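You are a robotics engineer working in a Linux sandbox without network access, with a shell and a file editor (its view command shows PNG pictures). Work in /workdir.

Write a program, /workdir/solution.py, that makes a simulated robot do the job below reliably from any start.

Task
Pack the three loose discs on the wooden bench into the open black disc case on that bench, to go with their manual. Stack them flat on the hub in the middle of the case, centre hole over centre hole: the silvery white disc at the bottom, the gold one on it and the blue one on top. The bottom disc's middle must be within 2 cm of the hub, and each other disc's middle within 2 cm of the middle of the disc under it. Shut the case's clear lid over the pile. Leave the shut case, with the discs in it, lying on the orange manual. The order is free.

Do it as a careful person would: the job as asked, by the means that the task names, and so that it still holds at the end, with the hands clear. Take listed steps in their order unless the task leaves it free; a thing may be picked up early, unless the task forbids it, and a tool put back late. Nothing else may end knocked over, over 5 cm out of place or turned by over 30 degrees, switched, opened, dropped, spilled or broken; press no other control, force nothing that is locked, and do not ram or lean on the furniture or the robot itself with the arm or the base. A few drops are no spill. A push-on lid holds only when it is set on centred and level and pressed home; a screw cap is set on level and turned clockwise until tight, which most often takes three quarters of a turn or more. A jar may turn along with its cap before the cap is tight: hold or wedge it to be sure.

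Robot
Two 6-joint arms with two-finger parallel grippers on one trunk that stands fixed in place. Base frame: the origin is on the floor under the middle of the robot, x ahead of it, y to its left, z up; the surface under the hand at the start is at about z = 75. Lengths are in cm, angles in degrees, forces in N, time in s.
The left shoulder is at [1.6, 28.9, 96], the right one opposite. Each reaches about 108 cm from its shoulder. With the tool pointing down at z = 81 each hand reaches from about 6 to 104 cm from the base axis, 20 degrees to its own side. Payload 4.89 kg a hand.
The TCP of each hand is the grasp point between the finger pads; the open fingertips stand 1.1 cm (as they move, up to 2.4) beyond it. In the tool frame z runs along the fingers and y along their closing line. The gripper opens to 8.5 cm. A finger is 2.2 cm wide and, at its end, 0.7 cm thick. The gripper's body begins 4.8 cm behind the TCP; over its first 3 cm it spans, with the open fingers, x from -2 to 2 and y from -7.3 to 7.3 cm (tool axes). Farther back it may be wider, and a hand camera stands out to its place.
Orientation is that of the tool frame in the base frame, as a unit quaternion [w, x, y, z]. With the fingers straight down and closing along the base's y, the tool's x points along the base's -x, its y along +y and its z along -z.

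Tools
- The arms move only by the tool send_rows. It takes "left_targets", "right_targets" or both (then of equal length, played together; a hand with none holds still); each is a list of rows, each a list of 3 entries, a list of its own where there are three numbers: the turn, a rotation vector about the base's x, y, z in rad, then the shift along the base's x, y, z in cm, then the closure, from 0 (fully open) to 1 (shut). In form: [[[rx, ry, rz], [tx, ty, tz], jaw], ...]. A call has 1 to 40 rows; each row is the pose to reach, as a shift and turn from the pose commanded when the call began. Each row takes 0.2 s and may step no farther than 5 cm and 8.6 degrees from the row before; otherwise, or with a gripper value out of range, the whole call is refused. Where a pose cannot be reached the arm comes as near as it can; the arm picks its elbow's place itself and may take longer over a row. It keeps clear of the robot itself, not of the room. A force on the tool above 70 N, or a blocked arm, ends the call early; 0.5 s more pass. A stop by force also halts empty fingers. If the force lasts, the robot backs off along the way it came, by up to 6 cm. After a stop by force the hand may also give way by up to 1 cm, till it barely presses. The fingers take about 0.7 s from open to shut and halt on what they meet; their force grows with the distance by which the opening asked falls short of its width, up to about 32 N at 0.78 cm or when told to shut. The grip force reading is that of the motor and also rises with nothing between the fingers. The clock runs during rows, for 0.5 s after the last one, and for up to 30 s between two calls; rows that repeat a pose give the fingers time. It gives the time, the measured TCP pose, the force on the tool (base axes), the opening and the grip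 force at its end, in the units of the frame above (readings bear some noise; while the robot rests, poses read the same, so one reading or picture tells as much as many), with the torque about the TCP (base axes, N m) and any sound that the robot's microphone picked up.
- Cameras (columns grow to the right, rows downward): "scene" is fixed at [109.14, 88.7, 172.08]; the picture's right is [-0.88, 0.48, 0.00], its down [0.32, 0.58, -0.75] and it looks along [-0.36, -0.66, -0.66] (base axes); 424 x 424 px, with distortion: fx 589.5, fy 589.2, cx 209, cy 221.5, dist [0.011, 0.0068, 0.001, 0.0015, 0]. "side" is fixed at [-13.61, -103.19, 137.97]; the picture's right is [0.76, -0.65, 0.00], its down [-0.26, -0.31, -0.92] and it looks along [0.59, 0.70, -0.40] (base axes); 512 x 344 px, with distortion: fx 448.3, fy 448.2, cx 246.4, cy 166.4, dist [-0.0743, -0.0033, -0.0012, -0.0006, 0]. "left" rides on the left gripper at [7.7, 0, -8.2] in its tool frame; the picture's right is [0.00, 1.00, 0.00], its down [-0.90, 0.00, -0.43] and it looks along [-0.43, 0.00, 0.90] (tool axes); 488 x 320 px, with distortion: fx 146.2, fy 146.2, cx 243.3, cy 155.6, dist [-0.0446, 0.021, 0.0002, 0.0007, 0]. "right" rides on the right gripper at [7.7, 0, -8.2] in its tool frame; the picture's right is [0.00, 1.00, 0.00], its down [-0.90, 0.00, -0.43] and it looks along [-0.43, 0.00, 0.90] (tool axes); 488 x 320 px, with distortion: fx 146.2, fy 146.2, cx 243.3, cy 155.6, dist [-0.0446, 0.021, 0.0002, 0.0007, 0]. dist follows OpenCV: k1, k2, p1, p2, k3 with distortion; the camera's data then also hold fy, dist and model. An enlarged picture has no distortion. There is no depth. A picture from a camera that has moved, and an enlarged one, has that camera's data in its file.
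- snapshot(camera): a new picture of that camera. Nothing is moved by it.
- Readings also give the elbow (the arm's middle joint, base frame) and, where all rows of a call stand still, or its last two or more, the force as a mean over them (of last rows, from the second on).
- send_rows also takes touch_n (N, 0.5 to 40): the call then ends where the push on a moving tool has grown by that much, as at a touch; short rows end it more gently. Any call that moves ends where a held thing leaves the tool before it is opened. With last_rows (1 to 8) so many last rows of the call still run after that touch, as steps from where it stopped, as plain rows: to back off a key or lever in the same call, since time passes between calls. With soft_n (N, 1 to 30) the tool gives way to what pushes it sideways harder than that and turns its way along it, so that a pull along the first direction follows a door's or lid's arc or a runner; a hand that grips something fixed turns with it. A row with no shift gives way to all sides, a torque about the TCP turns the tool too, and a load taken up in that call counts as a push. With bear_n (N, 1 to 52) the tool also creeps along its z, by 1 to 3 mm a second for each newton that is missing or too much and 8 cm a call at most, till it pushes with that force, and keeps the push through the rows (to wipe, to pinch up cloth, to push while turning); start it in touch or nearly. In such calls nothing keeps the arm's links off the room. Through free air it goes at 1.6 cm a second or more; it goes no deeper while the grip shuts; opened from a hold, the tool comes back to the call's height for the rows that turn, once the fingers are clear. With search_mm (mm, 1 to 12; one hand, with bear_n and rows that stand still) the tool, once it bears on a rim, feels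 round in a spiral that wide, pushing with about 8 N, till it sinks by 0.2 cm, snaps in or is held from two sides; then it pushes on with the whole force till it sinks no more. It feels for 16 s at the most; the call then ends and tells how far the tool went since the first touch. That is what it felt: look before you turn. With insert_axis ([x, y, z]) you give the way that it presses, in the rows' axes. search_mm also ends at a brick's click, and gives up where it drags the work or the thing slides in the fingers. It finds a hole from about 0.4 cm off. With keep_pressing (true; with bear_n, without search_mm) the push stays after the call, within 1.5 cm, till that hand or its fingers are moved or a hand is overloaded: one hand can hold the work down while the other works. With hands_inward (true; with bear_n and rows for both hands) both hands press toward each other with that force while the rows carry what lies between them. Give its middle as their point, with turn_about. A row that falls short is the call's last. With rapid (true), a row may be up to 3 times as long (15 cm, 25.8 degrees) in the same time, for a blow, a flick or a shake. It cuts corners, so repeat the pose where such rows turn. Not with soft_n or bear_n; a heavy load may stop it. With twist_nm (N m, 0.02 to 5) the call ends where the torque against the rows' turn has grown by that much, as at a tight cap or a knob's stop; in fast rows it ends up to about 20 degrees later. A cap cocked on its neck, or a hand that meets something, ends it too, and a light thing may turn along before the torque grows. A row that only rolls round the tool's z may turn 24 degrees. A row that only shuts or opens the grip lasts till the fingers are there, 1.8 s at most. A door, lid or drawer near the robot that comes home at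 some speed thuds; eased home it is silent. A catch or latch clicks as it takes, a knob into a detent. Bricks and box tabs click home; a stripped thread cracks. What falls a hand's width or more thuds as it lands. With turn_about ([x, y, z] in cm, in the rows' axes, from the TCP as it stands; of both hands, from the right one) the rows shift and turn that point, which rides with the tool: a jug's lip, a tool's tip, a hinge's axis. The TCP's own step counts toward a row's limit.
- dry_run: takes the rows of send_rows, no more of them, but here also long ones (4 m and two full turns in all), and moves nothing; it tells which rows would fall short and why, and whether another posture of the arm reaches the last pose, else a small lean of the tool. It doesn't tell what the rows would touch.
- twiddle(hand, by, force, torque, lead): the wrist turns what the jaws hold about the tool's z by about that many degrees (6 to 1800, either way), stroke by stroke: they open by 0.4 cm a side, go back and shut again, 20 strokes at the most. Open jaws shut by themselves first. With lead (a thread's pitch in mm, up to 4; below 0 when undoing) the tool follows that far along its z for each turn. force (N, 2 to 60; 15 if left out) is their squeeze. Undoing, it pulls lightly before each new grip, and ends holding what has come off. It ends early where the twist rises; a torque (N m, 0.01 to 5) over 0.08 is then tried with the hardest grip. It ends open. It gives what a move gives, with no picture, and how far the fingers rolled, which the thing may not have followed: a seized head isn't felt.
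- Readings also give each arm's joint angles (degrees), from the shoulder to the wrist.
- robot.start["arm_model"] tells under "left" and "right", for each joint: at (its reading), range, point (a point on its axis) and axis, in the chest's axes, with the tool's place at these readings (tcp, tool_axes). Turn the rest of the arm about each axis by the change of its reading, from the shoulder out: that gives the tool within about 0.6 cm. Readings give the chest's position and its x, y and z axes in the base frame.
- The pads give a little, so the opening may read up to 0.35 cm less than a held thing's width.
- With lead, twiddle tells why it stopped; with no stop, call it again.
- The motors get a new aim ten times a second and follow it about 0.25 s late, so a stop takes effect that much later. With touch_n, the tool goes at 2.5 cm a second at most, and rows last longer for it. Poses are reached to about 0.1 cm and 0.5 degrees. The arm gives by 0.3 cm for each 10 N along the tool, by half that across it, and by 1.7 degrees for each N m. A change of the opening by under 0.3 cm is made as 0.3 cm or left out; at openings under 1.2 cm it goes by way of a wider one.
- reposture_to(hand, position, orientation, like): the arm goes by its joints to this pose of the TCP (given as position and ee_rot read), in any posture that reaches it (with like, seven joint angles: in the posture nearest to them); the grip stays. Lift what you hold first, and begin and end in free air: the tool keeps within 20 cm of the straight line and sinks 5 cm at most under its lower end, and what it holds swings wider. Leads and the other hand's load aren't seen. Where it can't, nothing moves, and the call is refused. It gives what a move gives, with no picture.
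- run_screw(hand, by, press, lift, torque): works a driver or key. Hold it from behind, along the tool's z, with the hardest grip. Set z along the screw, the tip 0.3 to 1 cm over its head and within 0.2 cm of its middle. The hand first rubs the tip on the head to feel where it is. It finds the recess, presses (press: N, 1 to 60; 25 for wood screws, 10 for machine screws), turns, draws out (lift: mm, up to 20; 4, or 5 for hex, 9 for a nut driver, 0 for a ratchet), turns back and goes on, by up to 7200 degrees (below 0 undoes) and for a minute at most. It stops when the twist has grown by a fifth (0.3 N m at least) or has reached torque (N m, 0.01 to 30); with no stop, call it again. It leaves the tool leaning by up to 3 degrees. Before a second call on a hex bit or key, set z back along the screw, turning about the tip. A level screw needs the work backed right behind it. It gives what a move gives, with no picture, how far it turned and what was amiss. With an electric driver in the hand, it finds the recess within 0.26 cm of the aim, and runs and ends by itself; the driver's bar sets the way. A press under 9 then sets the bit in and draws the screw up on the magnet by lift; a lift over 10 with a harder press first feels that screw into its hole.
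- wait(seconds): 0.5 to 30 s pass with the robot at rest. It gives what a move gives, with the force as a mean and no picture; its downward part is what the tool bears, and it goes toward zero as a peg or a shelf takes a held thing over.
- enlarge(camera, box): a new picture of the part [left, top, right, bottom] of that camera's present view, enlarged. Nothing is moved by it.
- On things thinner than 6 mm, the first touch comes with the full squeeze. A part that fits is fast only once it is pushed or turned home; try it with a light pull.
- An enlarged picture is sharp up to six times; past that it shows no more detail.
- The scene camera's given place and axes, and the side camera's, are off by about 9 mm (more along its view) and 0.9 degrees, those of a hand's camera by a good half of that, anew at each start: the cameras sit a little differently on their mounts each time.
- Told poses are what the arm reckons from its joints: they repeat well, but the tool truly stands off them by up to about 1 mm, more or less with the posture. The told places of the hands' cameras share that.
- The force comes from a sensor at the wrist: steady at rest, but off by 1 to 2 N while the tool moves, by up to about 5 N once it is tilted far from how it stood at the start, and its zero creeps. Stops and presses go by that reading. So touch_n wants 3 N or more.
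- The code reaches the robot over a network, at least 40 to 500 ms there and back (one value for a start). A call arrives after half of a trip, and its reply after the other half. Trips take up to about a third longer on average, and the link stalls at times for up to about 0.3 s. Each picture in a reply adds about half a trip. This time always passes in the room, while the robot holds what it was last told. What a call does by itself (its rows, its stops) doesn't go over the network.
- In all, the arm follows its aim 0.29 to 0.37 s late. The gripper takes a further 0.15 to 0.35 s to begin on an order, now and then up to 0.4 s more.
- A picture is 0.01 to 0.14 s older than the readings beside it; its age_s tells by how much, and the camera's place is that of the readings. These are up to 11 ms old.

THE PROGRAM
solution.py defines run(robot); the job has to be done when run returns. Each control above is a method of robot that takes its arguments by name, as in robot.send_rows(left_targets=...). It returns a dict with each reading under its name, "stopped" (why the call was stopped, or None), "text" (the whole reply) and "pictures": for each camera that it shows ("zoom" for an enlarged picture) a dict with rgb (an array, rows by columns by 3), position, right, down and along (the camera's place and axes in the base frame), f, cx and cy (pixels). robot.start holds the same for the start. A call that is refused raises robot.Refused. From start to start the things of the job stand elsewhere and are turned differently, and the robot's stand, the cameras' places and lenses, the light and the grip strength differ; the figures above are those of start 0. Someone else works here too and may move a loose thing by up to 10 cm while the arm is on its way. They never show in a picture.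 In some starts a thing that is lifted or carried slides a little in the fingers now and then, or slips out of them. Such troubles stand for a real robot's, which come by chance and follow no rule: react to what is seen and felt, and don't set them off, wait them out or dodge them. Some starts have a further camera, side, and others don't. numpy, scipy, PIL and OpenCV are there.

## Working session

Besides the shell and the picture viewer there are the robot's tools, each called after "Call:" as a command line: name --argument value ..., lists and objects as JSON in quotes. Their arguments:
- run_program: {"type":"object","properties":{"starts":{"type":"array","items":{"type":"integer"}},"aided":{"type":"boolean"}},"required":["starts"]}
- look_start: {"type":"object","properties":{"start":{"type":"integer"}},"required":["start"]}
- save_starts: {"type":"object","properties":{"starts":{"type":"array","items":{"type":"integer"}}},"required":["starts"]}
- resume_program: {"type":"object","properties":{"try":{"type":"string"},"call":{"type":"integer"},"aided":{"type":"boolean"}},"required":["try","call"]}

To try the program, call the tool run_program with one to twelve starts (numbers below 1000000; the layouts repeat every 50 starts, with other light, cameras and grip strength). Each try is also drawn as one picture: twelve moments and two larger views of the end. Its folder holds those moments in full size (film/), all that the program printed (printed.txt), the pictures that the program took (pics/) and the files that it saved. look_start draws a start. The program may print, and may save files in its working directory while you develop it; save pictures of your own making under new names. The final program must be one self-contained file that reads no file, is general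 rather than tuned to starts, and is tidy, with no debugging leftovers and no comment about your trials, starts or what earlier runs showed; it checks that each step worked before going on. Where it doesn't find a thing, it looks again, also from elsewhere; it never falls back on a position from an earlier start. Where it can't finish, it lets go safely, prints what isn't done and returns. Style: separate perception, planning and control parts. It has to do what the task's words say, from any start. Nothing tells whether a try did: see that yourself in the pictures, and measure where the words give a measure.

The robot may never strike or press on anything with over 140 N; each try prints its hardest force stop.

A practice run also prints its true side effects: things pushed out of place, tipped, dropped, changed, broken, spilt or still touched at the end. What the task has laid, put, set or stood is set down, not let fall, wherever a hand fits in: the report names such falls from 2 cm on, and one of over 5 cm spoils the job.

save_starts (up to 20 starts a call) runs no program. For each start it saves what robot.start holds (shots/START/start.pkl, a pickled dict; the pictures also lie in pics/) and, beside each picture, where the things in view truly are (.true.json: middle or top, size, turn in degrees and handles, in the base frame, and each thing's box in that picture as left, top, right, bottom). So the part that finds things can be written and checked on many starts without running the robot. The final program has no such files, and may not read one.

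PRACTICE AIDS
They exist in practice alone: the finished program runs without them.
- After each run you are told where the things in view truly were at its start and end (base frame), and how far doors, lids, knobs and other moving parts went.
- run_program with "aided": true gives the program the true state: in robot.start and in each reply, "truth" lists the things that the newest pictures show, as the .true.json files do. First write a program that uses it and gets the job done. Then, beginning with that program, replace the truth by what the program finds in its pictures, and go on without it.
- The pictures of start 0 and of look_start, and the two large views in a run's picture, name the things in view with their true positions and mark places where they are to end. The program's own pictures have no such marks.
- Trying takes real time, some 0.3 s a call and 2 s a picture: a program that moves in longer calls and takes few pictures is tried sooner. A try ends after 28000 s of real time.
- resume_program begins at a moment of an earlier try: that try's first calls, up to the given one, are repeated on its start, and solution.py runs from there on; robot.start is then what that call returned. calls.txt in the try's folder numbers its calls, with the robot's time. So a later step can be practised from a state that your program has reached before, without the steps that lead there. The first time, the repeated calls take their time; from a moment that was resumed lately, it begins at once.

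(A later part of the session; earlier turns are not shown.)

Call:
run_program --starts '[19,20,21,22]' --aided true

```text
start 19: the program ran to its end; ended at 241 s after 150 calls; force stops 0; side effects: none; picture: runs/017_start19/film.png
truly, at the start (base frame, cm): blank silver disc middle [73.9, 7.3, 75.1], turned -165.0 degrees; silver disc case top [72.1, -11.3, 75.4], turned 57.0 degrees; blank gold disc middle [64.3, 21.7, 75.1], turned 0.0 degrees; library disc middle [69.1, 47.9, 75.1], turned 106.0 degrees; silver disc case lid middle [67.4, -17.4, 82.6], turned to 100.0 degrees (shut 0.0, open 120.0); silver disc case middle [71.8, -11.7, 75.4], turned 52.0 degrees; manual middle [60.7, -45.0, 75.8], turned -90.0 degrees; tape stop key middle [86.3, 19.3, 80.2], slid to -0.0 (shut 0.0, open 0.4); tape volume knob middle [83.5, 18.3, 77.9], turned to 135.0 degrees (shut 0.0, open 270.0); tape play key middle [86.3, 23.5, 80.2], slid to -0.0 (shut 0.0, open 0.4); tape rewind key middle [86.3, 27.7, 80.2], slid to -0.0 (shut 0.0, open 0.4); rechargeable battery middle [86.0, -32.5, 75.7], turned -85.0 degrees; high a piano key middle [88.2, -17.9, 78.0], turned to -0.0 degrees (shut 0.0, open 4.0); high b piano key middle [88.8, -20.2, 78.0], turned to -0.0 degrees (shut 0.0, open 4.0); top c piano key middle [89.2, -22.3, 78.0], turned to -0.0 degrees (shut 0.0, open 4.0); high g piano key middle [88.2, -15.7, 78.0], turned to -0.0 degrees (shut 0.0, open 4.0)
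truly, at the end (base frame, cm): blank silver disc middle [60.2, 3.7, 75.1], turned 177.0 degrees; silver disc case top [60.9, -9.4, 75.4], turned 173.0 degrees; blank gold disc middle [64.3, 21.7, 75.1], turned 0.0 degrees; library disc middle [69.1, 47.9, 75.1], turned 106.0 degrees; silver disc case lid middle [68.6, -11.0, 82.5], turned to 101.8 degrees (shut 0.0, open 120.0); silver disc case middle [61.4, -9.5, 75.4], turned 168.0 degrees; manual middle [60.7, -45.0, 75.8], turned -90.0 degrees; high d piano key middle [88.2, -9.2, 78.0], turned to -0.0 degrees (shut 0.0, open 4.0); high e piano key middle [88.8, -11.5, 78.0], turned to -0.0 degrees (shut 0.0, open 4.0); high g piano key middle [88.2, -15.7, 78.0], turned to -0.0 degrees (shut 0.0, open 4.0); high c piano key middle [88.8, -6.9, 78.0], turned to -0.0 degrees (shut 0.0, open 4.0); low a piano key middle [88.2, -2.7, 78.0], turned to -0.0 degrees (shut 0.0, open 4.0); high f piano key middle [88.8, -13.4, 78.0], turned to -0.0 degrees (shut 0.0, open 4.0); low b piano key middle [88.8, -5.0, 78.0], turned to -0.0 degrees (shut 0.0, open 4.0); high a piano key middle [88.2, -17.9, 78.0], turned to -0.0 degrees (shut 0.0, open 4.0); low g piano key middle [88.2, -0.5, 78.0], turned to -0.0 degrees (shut 0.0, open 4.0)
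truly, parts that move: silver disc case lid turns from 0 (shut) to 120 (open) degrees: 100 at the start, 100 to 101.8 on the way, 101.8 at the end; tape stop key slides from 0 (shut) to 4 (open) mm: -0 at the start, -0 to -0 on the way, -0 at the end; tape volume knob turns from 0 (shut) to 270 (open) degrees: 135 at the start, 135 to 135 on the way, 135 at the end; tape play key slides from 0 (shut) to 4 (open) mm: -0 at the start, -0 to -0 on the way, -0 at the end; tape rewind key slides from 0 (shut) to 4 (open) mm: -0 at the start, -0 to -0 on the way, -0 at the end; high a piano key turns from 0 (shut) to 4 (open) degrees: -0 at the start, -0 to -0 on the way, -0 at the end; high b piano key turns from 0 (shut) to 4 (open) degrees: -0 at the start, -0 to -0 on the way, -0 at the end; top c piano key turns from 0 (shut) to 4 (open) degrees: -0 at the start, -0 to -0 on the way, -0 at the end
Setback: the silver disc seems to have moved | Setback: INJECTED drop | Setback: the silver disc has moved | Setback: the fingers didn't come down in the case | Setback: nothing lies under the fingers | Setback: the fingers didn't come down in the case | Not done: the silver disc isn't packed; the gold disc isn't packed; the blue disc isn't packed; the lid isn't shut; the case isn't laid on the manual. real 236

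start 20: the program ran to its end; ended at 560 s after 263 calls; force stops 0; side effects: none; picture: runs/017_start20/film.png
truly, at the start (base frame, cm): blank silver disc middle [78.9, 13.3, 75.1], turned -1.0 degrees; silver disc case top [68.1, -18.6, 75.4], turned -117.0 degrees; blank gold disc middle [74.2, 29.7, 75.1], turned 143.0 degrees; library disc middle [70.4, 49.0, 75.1], turned 136.0 degrees; silver disc case lid middle [72.2, -12.1, 82.6], turned to 100.0 degrees (shut 0.0, open 120.0); silver disc case middle [68.4, -18.2, 75.4], turned -122.0 degrees; manual middle [65.7, -40.0, 75.8], turned -90.0 degrees; rechargeable battery middle [91.0, -27.5, 75.7], turned -85.0 degrees; battery charger middle [94.7, -36.0, 76.4], turned -90.0 degrees; tape volume knob middle [88.5, 23.3, 77.9], turned to 135.0 degrees (shut 0.0, open 270.0); trinket dish middle [95.0, -47.0, 76.2], turned -90.0 degrees; rechargeable battery middle [95.0, -27.5, 75.7], turned -97.0 degrees; tape stop key middle [91.3, 24.3, 80.2], slid to -0.0 (shut 0.0, open 0.4); tape play key middle [91.3, 28.5, 80.2], slid to -0.0 (shut 0.0, open 0.4); metronome arm middle [104.0, -47.5, 88.5], turned to 0.0 degrees (shut 0.0, open 35.0); tape rewind key middle [91.3, 32.7, 80.2], slid to -0.0 (shut 0.0, open 0.4)
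truly, at the end (base frame, cm): blank silver disc middle [65.2, -39.8, 77.1], turned -7.0 degrees; silver disc case top [65.2, -39.8, 77.0], turned -176.0 degrees; blank gold disc middle [65.2, -39.9, 77.2], turned 140.0 degrees; library disc middle [65.3, -39.8, 77.3], turned 133.0 degrees; silver disc case lid middle [64.9, -39.8, 77.5], turned to -0.0 degrees (shut 0.0, open 120.0); silver disc case middle [65.7, -39.9, 77.0], turned 179.0 degrees; manual middle [65.7, -40.0, 75.8], turned -90.0 degrees; rechargeable battery middle [91.0, -27.5, 75.7], turned -85.0 degrees; battery charger middle [94.7, -36.0, 76.4], turned -90.0 degrees; trinket dish middle [95.0, -47.0, 76.2], turned -90.0 degrees; tape volume knob middle [88.5, 23.3, 77.9], turned to 135.0 degrees (shut 0.0, open 270.0); rechargeable battery middle [95.0, -27.5, 75.7], turned -97.0 degrees; metronome arm middle [104.0, -47.5, 88.5], turned to 0.0 degrees (shut 0.0, open 35.0); tape stop key middle [91.3, 24.3, 80.2], slid to -0.0 (shut 0.0, open 0.4); low d piano key middle [93.2, 11.1, 78.0], turned to -0.0 degrees (shut 0.0, open 4.0); top c piano key middle [94.2, -17.3, 78.0], turned to -0.0 degrees (shut 0.0, open 4.0)
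truly, parts that move: silver disc case lid turns from 0 (shut) to 120 (open) degrees: 100 at the start, -0 to 100.4 on the way, -0 at the end; tape volume knob turns from 0 (shut) to 270 (open) degrees: 135 at the start, 135 to 135 on the way, 135 at the end; tape stop key slides from 0 (shut) to 4 (open) mm: -0 at the start, -0 to -0 on the way, -0 at the end; tape play key slides from 0 (shut) to 4 (open) mm: -0 at the start, -0 to -0 on the way, -0 at the end; metronome arm turns from 0 (shut) to 35 (open) degrees: 0 at the start, 0 to 0 on the way, 0 at the end; tape rewind key slides from 0 (shut) to 4 (open) mm: -0 at the start, -0 to -0 on the way, -0 at the end; low c piano key turns from 0 (shut) to 4 (open) degrees: -0 at the start, -0 to -0 on the way, -0 at the end; low d piano key turns from 0 (shut) to 4 (open) degrees: -0 at the start, -0 to -0 on the way, -0 at the end
Setback: INJECTED drop | Setback: INJECTED drop | The discs are in the shut case, which lies on the manual. real 589

start 21: the program ran to its end; ended at 464 s after 256 calls; force stops 0; side effects: none; picture: runs/017_start21/film.png
truly, at the start (base frame, cm): blank silver disc middle [68.4, 5.8, 75.1], turned 144.0 degrees; silver disc case top [63.8, -23.3, 75.4], turned 57.0 degrees; blank gold disc middle [67.9, 26.2, 75.1], turned -13.0 degrees; library disc middle [70.8, 40.6, 75.1], turned -81.0 degrees; silver disc case lid middle [59.0, -29.4, 82.6], turned to 100.0 degrees (shut 0.0, open 120.0); silver disc case middle [63.5, -23.7, 75.4], turned 52.0 degrees; manual middle [60.7, -45.0, 75.8], turned -90.0 degrees; rechargeable battery middle [86.0, -32.5, 75.7], turned -85.0 degrees; battery charger middle [89.8, -41.0, 76.4], turned -90.0 degrees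; trinket dish middle [90.0, -52.0, 76.2], turned -90.0 degrees; rechargeable battery middle [90.0, -32.5, 75.7], turned -97.0 degrees; metronome arm middle [99.0, -52.5, 88.5], turned to 0.0 degrees (shut 0.0, open 35.0); tape volume knob middle [83.5, 18.3, 77.9], turned to 135.0 degrees (shut 0.0, open 270.0); top c piano key middle [89.2, -22.3, 78.0], turned to -0.0 degrees (shut 0.0, open 4.0); tape stop key middle [86.3, 19.3, 80.2], slid to -0.0 (shut 0.0, open 0.4); high b piano key middle [88.8, -20.2, 78.0], turned to -0.0 degrees (shut 0.0, open 4.0)
truly, at the end (base frame, cm): blank silver disc middle [63.5, -42.3, 77.1], turned 164.0 degrees; silver disc case top [63.5, -42.3, 77.0], turned -161.0 degrees; blank gold disc middle [63.5, -42.3, 77.2], turned 6.0 degrees; library disc middle [63.6, -42.3, 77.3], turned -64.0 degrees; silver disc case lid middle [63.2, -42.4, 77.5], turned to -0.0 degrees (shut 0.0, open 120.0); silver disc case middle [64.0, -42.2, 77.0], turned -166.0 degrees; manual middle [64.0, -42.1, 75.8], turned -75.0 degrees; rechargeable battery middle [86.0, -32.5, 75.7], turned -85.0 degrees; battery charger middle [89.8, -41.0, 76.4], turned -90.0 degrees; trinket dish middle [90.0, -52.0, 76.2], turned -90.0 degrees; rechargeable battery middle [90.0, -32.5, 75.7], turned -97.0 degrees; tape volume knob middle [83.5, 18.3, 77.9], turned to 135.0 degrees (shut 0.0, open 270.0); top c piano key middle [89.2, -22.3, 78.0], turned to -0.0 degrees (shut 0.0, open 4.0); metronome arm middle [99.0, -52.5, 88.5], turned to 0.0 degrees (shut 0.0, open 35.0); high b piano key middle [88.8, -20.2, 78.0], turned to -0.0 degrees (shut 0.0, open 4.0); high a piano key middle [88.2, -17.9, 78.0], turned to -0.0 degrees (shut 0.0, open 4.0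)
truly, parts that move: silver disc case lid turns from 0 (shut) to 120 (open) degrees: 100 at the start, -0 to 100.1 on the way, -0 at the end; metronome arm turns from 0 (shut) to 35 (open) degrees: 0 at the start, 0 to 0 on the way, 0 at the end; tape volume knob turns from 0 (shut) to 270 (open) degrees: 135 at the start, 135 to 135 on the way, 135 at the end; top c piano key turns from 0 (shut) to 4 (open) degrees: -0 at the start, -0 to -0 on the way, -0 at the end; tape stop key slides from 0 (shut) to 4 (open) mm: -0 at the start, -0 to -0 on the way, -0 at the end; high b piano key turns from 0 (shut) to 4 (open) degrees: -0 at the start, -0 to -0 on the way, -0 at the end; tape play key slides from 0 (shut) to 4 (open) mm: -0 at the start, -0 to -0 on the way, -0 at the end; tape rewind key slides from 0 (shut) to 4 (open) mm: -0 at the start, -0 to -0 on the way, -0 at the end
Setback: the case seems to have moved | Setback: INJECTED drop | INJECTED push | The discs are in the shut case, which lies on the manual. real 512

start 22: the program ran to its end; ended at 567 s after 285 calls; force stops 0; side effects: none; picture: runs/017_start22/film.png
truly, at the start (base frame, cm): blank silver disc middle [72.4, 1.0, 75.1], turned 26.0 degrees; silver disc case top [65.9, -21.9, 75.4], turned 62.0 degrees; blank gold disc middle [65.3, 22.8, 75.1], turned -84.0 degrees; library disc middle [62.9, 42.7, 75.1], turned 92.0 degrees; silver disc case lid middle [61.7, -28.4, 82.6], turned to 100.0 degrees (shut 0.0, open 120.0); silver disc case middle [65.6, -22.3, 75.4], turned 57.0 degrees; manual middle [60.7, -50.0, 75.8], turned -90.0 degrees; tape volume knob middle [83.5, 13.3, 77.9], turned to 135.0 degrees (shut 0.0, open 270.0); tape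 stop key middle [86.3, 14.3, 80.2], slid to -0.0 (shut 0.0, open 0.4); tape play key middle [86.3, 18.5, 80.2], slid to -0.0 (shut 0.0, open 0.4); tape rewind key middle [86.3, 22.7, 80.2], slid to -0.0 (shut 0.0, open 0.4); main fader middle [86.7, 32.8, 80.2], slid to 0.0 (shut 0.0, open 6.0)
truly, at the end (base frame, cm): blank silver disc middle [60.1, -50.1, 77.1], turned 26.0 degrees; silver disc case top [60.1, -50.0, 77.0], turned -175.0 degrees; blank gold disc middle [60.1, -50.0, 77.2], turned -80.0 degrees; library disc middle [60.1, -49.9, 77.3], turned 96.0 degrees; silver disc case lid middle [59.8, -50.0, 77.5], turned to -0.0 degrees (shut 0.0, open 120.0); silver disc case middle [60.6, -50.0, 77.0], turned -180.0 degrees; manual middle [60.7, -50.0, 75.8], turned -90.0 degrees; rechargeable battery middle [86.0, -37.5, 75.7], turned -85.0 degrees; battery charger middle [89.7, -46.0, 76.4], turned -90.0 degrees; tape volume knob middle [83.5, 13.3, 77.9], turned to 135.0 degrees (shut 0.0, open 270.0); trinket dish middle [90.0, -57.0, 76.2], turned -90.0 degrees; rechargeable battery middle [90.0, -37.5, 75.7], turned -97.0 degrees; tape stop key middle [86.3, 14.3, 80.2], slid to -0.0 (shut 0.0, open 0.4); tape play key middle [86.3, 18.5, 80.2], slid to -0.0 (shut 0.0, open 0.4); metronome arm middle [99.0, -57.5, 88.5], turned to 0.0 degrees (shut 0.0, open 35.0); tape rewind key middle [86.3, 22.7, 80.2], slid to -0.0 (shut 0.0, open 0.4)
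truly, parts that move: silver disc case lid turns from 0 (shut) to 120 (open) degrees: 100 at the start, -0 to 100.3 on the way, -0 at the end; tape volume knob turns from 0 (shut) to 270 (open) degrees: 135 at the start, 135 to 135 on the way, 135 at the end; tape stop key slides from 0 (shut) to 4 (open) mm: -0 at the start, -0 to -0 on the way, -0 at the end; tape play key slides from 0 (shut) to 4 (open) mm: -0 at the start, -0 to -0 on the way, -0 at the end; tape rewind key slides from 0 (shut) to 4 (open) mm: -0 at the start, -0 to -0 on the way, -0 at the end; main fader slides from 0 (shut) to 60 (open) mm: 0 at the start, 0 to 0 on the way, 0 at the end; tape fader slides from 0 (shut) to 60 (open) mm: 0 at the start, 0 to 0 on the way, 0 at the end; aux fader slides from 0 (shut) to 60 (open) mm: 0 at the start, 0 to 0 on the way, 0 at the end
Setback: INJECTED drop | INJECTED belief | Setback: the manual has moved | Setback: INJECTED drop | The discs are in the shut case, which lies on the manual. real 630
```

```bash
cd /workdir; ls; cat mk.sh; cat lg.sh; wc -l src/*.py
```

```text
__pycache__
ds.py
exp.py
kin.py
last.py
lg.sh
lib0.py
m.png
mk.sh
mont.py
per0.py
pics
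runs
short.sh
shots
sm.py
solution.py
src
src_v1
start0
sub.py
t1.py
t2.py
t3.py
t4.py
t5.py
tp.py
tr.py
v
y_fault.py
cd /workdir/src
if [ "$1" = final ]; then cat a_head.py b_perc.py c_plan.py d_ctrl.py e_task.py | grep -v 'print("DBG' > ../solution.py
else cat a_head.py b_perc.py c_plan.py d_ctrl.py e_task.py z_dbg.py > ../solution.py; fi
python3 -m py_compile ../solution.py
# usage: lg.sh run from to
awk -v a=$2 -v b=$3 '/^[0-9]+ /{n=$1} n>=a&&n<=b' runs/$1/log.txt | grep -v -E '^[0-9]+ (snap|enla) [^<]*$' | sed -e 's/ send / /; s/review_case\///; s/slide_towards\///; s/bring_to_edge\///; s/locate_//; s/search\/look\/fly/look/; s/\.0,0)>/)>/g; s/descend_to_touch/dtt/' | { [ -n "$F" ] && cat || sed 's/ F\[[^]]*\]//'; } | cut -c1-${W:-190}
  103 src/a_head.py
  375 src/b_perc.py
  135 src/c_plan.py
  223 src/d_ctrl.py
  538 src/e_task.py
   36 src/z_dbg.py
 1410 total
```

```bash
cd /workdir; cat src/a_head.py; cat src/c_plan.py
```

```text
"""Pack three discs into their case, shut it and leave it on the manual.

Discs and case are too flat to be gripped where they lie.  A hand that points
down presses on each and slides it a little over the bench's edge; the other
hand, held level, then pinches it by its faces and carries it along the edge.

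Lengths are in cm, angles in degrees and forces in N, all in the base frame.
"""
from dataclasses import dataclass, replace

import cv2
import numpy as np
from scipy.ndimage import gaussian_filter1d, map_coordinates, maximum_filter
from scipy.optimize import least_squares
from scipy.spatial.transform import Rotation

# ------------------------------------------------------------ the things

BENCH_Z = 75.0                 # as told; checked by touch
BENCH_DEPTH = 25.5             # the free strip between the edge and the gear
DISCS = ("silver", "gold", "blue")      # from the bottom of the pile up
DISC_RADIUS = 6.0
DISC_THICKNESS = 0.12
CASE_HALF = (7.1, 6.45)        # from the hinge to the free side, and across
CASE_HEIGHT = 0.8
SHUT_HEIGHT = 1.05
TRAY_HEIGHT = 0.4
HUB_AHEAD = 0.5                # from the case's middle, towards the free side
SPINE_WIDTH = 1.45
PIVOT_BEHIND, PIVOT_HEIGHT = 6.0, 0.9
LID_LENGTH = 13.3
MANUAL_HALF = (6.3, 6.4)
MANUAL_HEIGHT = 1.6


def heading(angle):
    """The unit vector in the bench's plane at that angle from x."""
    return np.array([np.cos(np.radians(angle)), np.sin(np.radians(angle))])


def wrapped(angle, period=360.0):
    return (angle + period / 2) % period - period / 2


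def distance(a, b):
    return float(np.linalg.norm(np.subtract(a, b)))


def at_height(points, z):
    points = np.asarray(points, float)
    heights = np.broadcast_to(z, points.shape[:-1])
    return np.concatenate([points, heights[..., None]], axis=-1)


@dataclass(frozen=True)
class Shape:
    """An outline on the bench: a rectangle, or a circle if it has a radius."""
    centre: np.ndarray
    yaw: float = 0.0
    half: tuple = (0.0, 0.0)
    radius: float = 0.0

    def axes(self):
        return np.array([heading(self.yaw), heading(self.yaw + 90)])

    def point(self, ahead, left=0.0):
        return self.centre + np.array([ahead, left]) @ self.axes()

    def moved(self, centre, yaw=None):
        return replace(self, centre=np.array(centre, float),
                       yaw=self.yaw if yaw is None else yaw)

    def outline(self, count=96):
        """Points round the outline, and their outward normals."""
        if self.radius:
            normals = heading(np.arange(count) * 360.0 / count).T
            return self.centre + self.radius * normals, normals
        sides = np.array([[1.0, 0], [0, 1], [-1, 0], [0, -1]])
        normals = np.repeat(sides, count // 4, axis=0)
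        spread = np.tile(np.linspace(-0.95, 0.95, count // 4), 4)[:, None]
        local = (normals + spread * np.abs(normals[:, ::-1])) * self.half
        return self.centre + local @ self.axes(), normals @ self.axes()

    def front(self):
        """Its least x: how near it comes to the robot."""
        return self.centre[0] - np.abs(self.axes()[:, 0]) @ self.half - self.radius

    def gap(self, points):
        """How far the points lie outside the outline (below 0: inside)."""
        beyond = np.abs((points - self.centre) @ self.axes().T) - self.half
        outside = np.linalg.norm(np.maximum(beyond, 0), axis=-1)
        return outside + np.minimum(beyond.max(axis=-1), 0) - self.radius


def disc_at(centre):
    return Shape(np.array(centre, float), radius=DISC_RADIUS)


def hub_of(case):
    """A case's yaw points from its hinge to its free side."""
    return case.point(HUB_AHEAD)


# ------------------------------------------------------------ planning
#
# A route is a list of places of one thing, joined by straight slides.

MARGIN = 1.5                   # kept between a sliding thing and the others
STATION_YS = (-14, -12, -16, -10, -8, -6)       # where both arms can work on the case
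STATION_OVERHANG = 0.7         # of the open case's free side
CASE_OVERHANG = 3.8            # of the shut case, for the pinch
DISC_INSET = 2.4               # from the edge to the middle of a disc to be pinched
PICKUP_APART = 16.5            # between the middles of that disc and the case
PICKUP_LIMIT, MANUAL_LIMIT = 36.0, 52.0         # how far to the side a level hand gets
LONGEST_SLIDE = 20.0           # a disc creeps under the fingers, so they are set anew


def along_route(route, step=1.0, turn=5.0):
    """The places on the route, at most so far apart."""
    places = [route[0]]
    for start, end in zip(route, route[1:]):
        shift, swing = end.centre - start.centre, end.yaw - start.yaw
        count = int(np.ceil(max(np.linalg.norm(shift) / step, abs(swing) / turn)))
        places += [start.moved(start.centre + shift * k / count, start.yaw + swing * k / count)
                   for k in range(1, count + 1)]
    return places


def route_length(route):
    return sum(distance(a.centre, b.centre) for a, b in zip(route, route[1:]))


def swept_points(route):
    return np.concatenate([place.outline(32)[0] for place in along_route(route, 1.5, 6.0)])


def is_free(route, obstacles):
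    """True if it keeps its margin, or at least gets no nearer to what it starts beside."""
    swept, start = swept_points(route), swept_points(route[:1])
    return all(other.gap(swept).min() >= min(MARGIN, other.gap(start).min() - 0.15)
               for other in obstacles)


def gear_behind(edge):
    return Shape(np.array([edge + BENCH_DEPTH + 50, 0.0]), half=(50.0, 200.0))


def places_near(thing, edge, span):
    """A grid of places on the free strip for the thing's middle."""
    return [np.array([edge + inset, thing.centre[1] + aside])
            for inset in np.arange(6.0, BENCH_DEPTH - 7, 2.4)
            for aside in np.arange(-span, span + 1, 3.0)]


def find_route(thing, goals, obstacles, edge):
    """The cheapest free route to one of the (place, cost) goals, or None."""
    goals = [(goal, cost) for goal, cost in goals
             if all(other.gap(swept_points([goal])).min() >= MARGIN for other in obstacles)]
    options = [(cost, [thing, goal]) for goal, cost in goals]
    for via in places_near(thing, edge, 18.0) + [thing.centre]:
        halfway = thing.moved(via)
        if not goals or not is_free([thing, halfway], obstacles):
            continue
        for goal, cost in goals:
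            options.append((cost + 2, [thing, halfway, goal]))
            if goal.yaw != thing.yaw:
                options.append((cost + 4, [thing, halfway, goal.moved(via), goal]))
    options.sort(key=lambda option: option[0] + route_length(option[1]))
    return next((route for _, route in options[:600] if is_free(route, obstacles)), None)


def next_slide(name, thing, goals, fixed, discs, edge, depth=2):
    """The slide to make now, as (name, route), or None if there is no way.

    It is the thing's own, or else that of a loose disc which is in its way."""
    others = {other: disc for other, disc in discs.items() if other != name}
    route = find_route(thing, goals, fixed + list(others.values()), edge)
    if route is not None:
        return name, route
    wanted = find_route(thing, goals, fixed, edge) if depth and others else None
    if wanted is None:
        return None
    swept = swept_points(wanted)
    blocker = min(others, key=lambda other: others[other].gap(swept).min())
    asides = [disc_at(centre) for centre in places_near(others[blocker], edge, 24.0)]
    asides = [(aside, 0.0) for aside in asides
              if aside.gap(swept).min() > MARGIN + 1.5 and aside.centre[1] > max(STATION_YS)]
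    return next_slide(blocker, others[blocker], asides, fixed + [thing], others, edge, depth - 1)


def case_goals(case, edge, overhang):
    """Places at the edge with the hinge at the far side, reached by the lesser turn."""
    x = edge + CASE_HALF[0] - overhang
    yaw = case.yaw + wrapped(180 - case.yaw)
    return [case.moved((x, y), yaw) for y in STATION_YS]


def pickup_goals(case, edge):
    """Places at the edge, left of the case, from which a disc can be pinched."""
    first = case.centre[1] + PICKUP_APART
    return [(disc_at((edge + DISC_INSET, y)), 0.1 * (y - first))
            for y in np.arange(first, PICKUP_LIMIT, 1.5)]


def first_part(route, length):
    """The route as far as that length."""
    places = along_route(route, 0.6, 4.0)
    lengths = np.cumsum([0] + [route_length(pair) for pair in zip(places, places[1:])])
    return places[:np.searchsorted(lengths, length, side="right")]


def yaw_clear_of_lid(places, case):
    """The yaw with which a hand on these places keeps clear of the raised lid."""
    lid = Shape(case.point(-PIVOT_BEHIND - 1.5), case.yaw, (1.6, CASE_HALF[1]))

    def room(yaw):
        knuckles = [Shape(place.centre, yaw, (2.2, 7.4)) for place in places]
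        bodies = [Shape(part.point(-3.3), yaw, (7.1, 4.0)) for part in knuckles]
        return min(lid.gap(part.outline(32)[0]).min() for part in knuckles + bodies)

    return max((0, -30, 30, -60, 60, -90, 90, -120, 120), key=lambda yaw: min(room(yaw), 2.5))


def lid_sweep(case, bench_z):
    """Fingertip places that lead the lid from wide open to shut, with the hand's lean.

    The lean lengthens the left arm's reach behind the lid."""
    ahead, up = at_height(heading(case.yaw), 0), np.array([0, 0, 1.0])
    pivot = at_height(case.point(-PIVOT_BEHIND, -3.0), bench_z + PIVOT_HEIGHT)
    sweep = []
    for angle in np.linspace(126, 0, 22):
        cos, sin = heading(angle)
        along_lid, off_lid = cos * ahead + sin * up, cos * up - sin * ahead
        tip = pivot + (LID_LENGTH - 1.8) * along_lid + (0.3 + 1.1 * sin) * off_lid
        sweep.append((tip, 25 * np.clip((angle - 50) / 50, 0, 1)))
    return sweep
```

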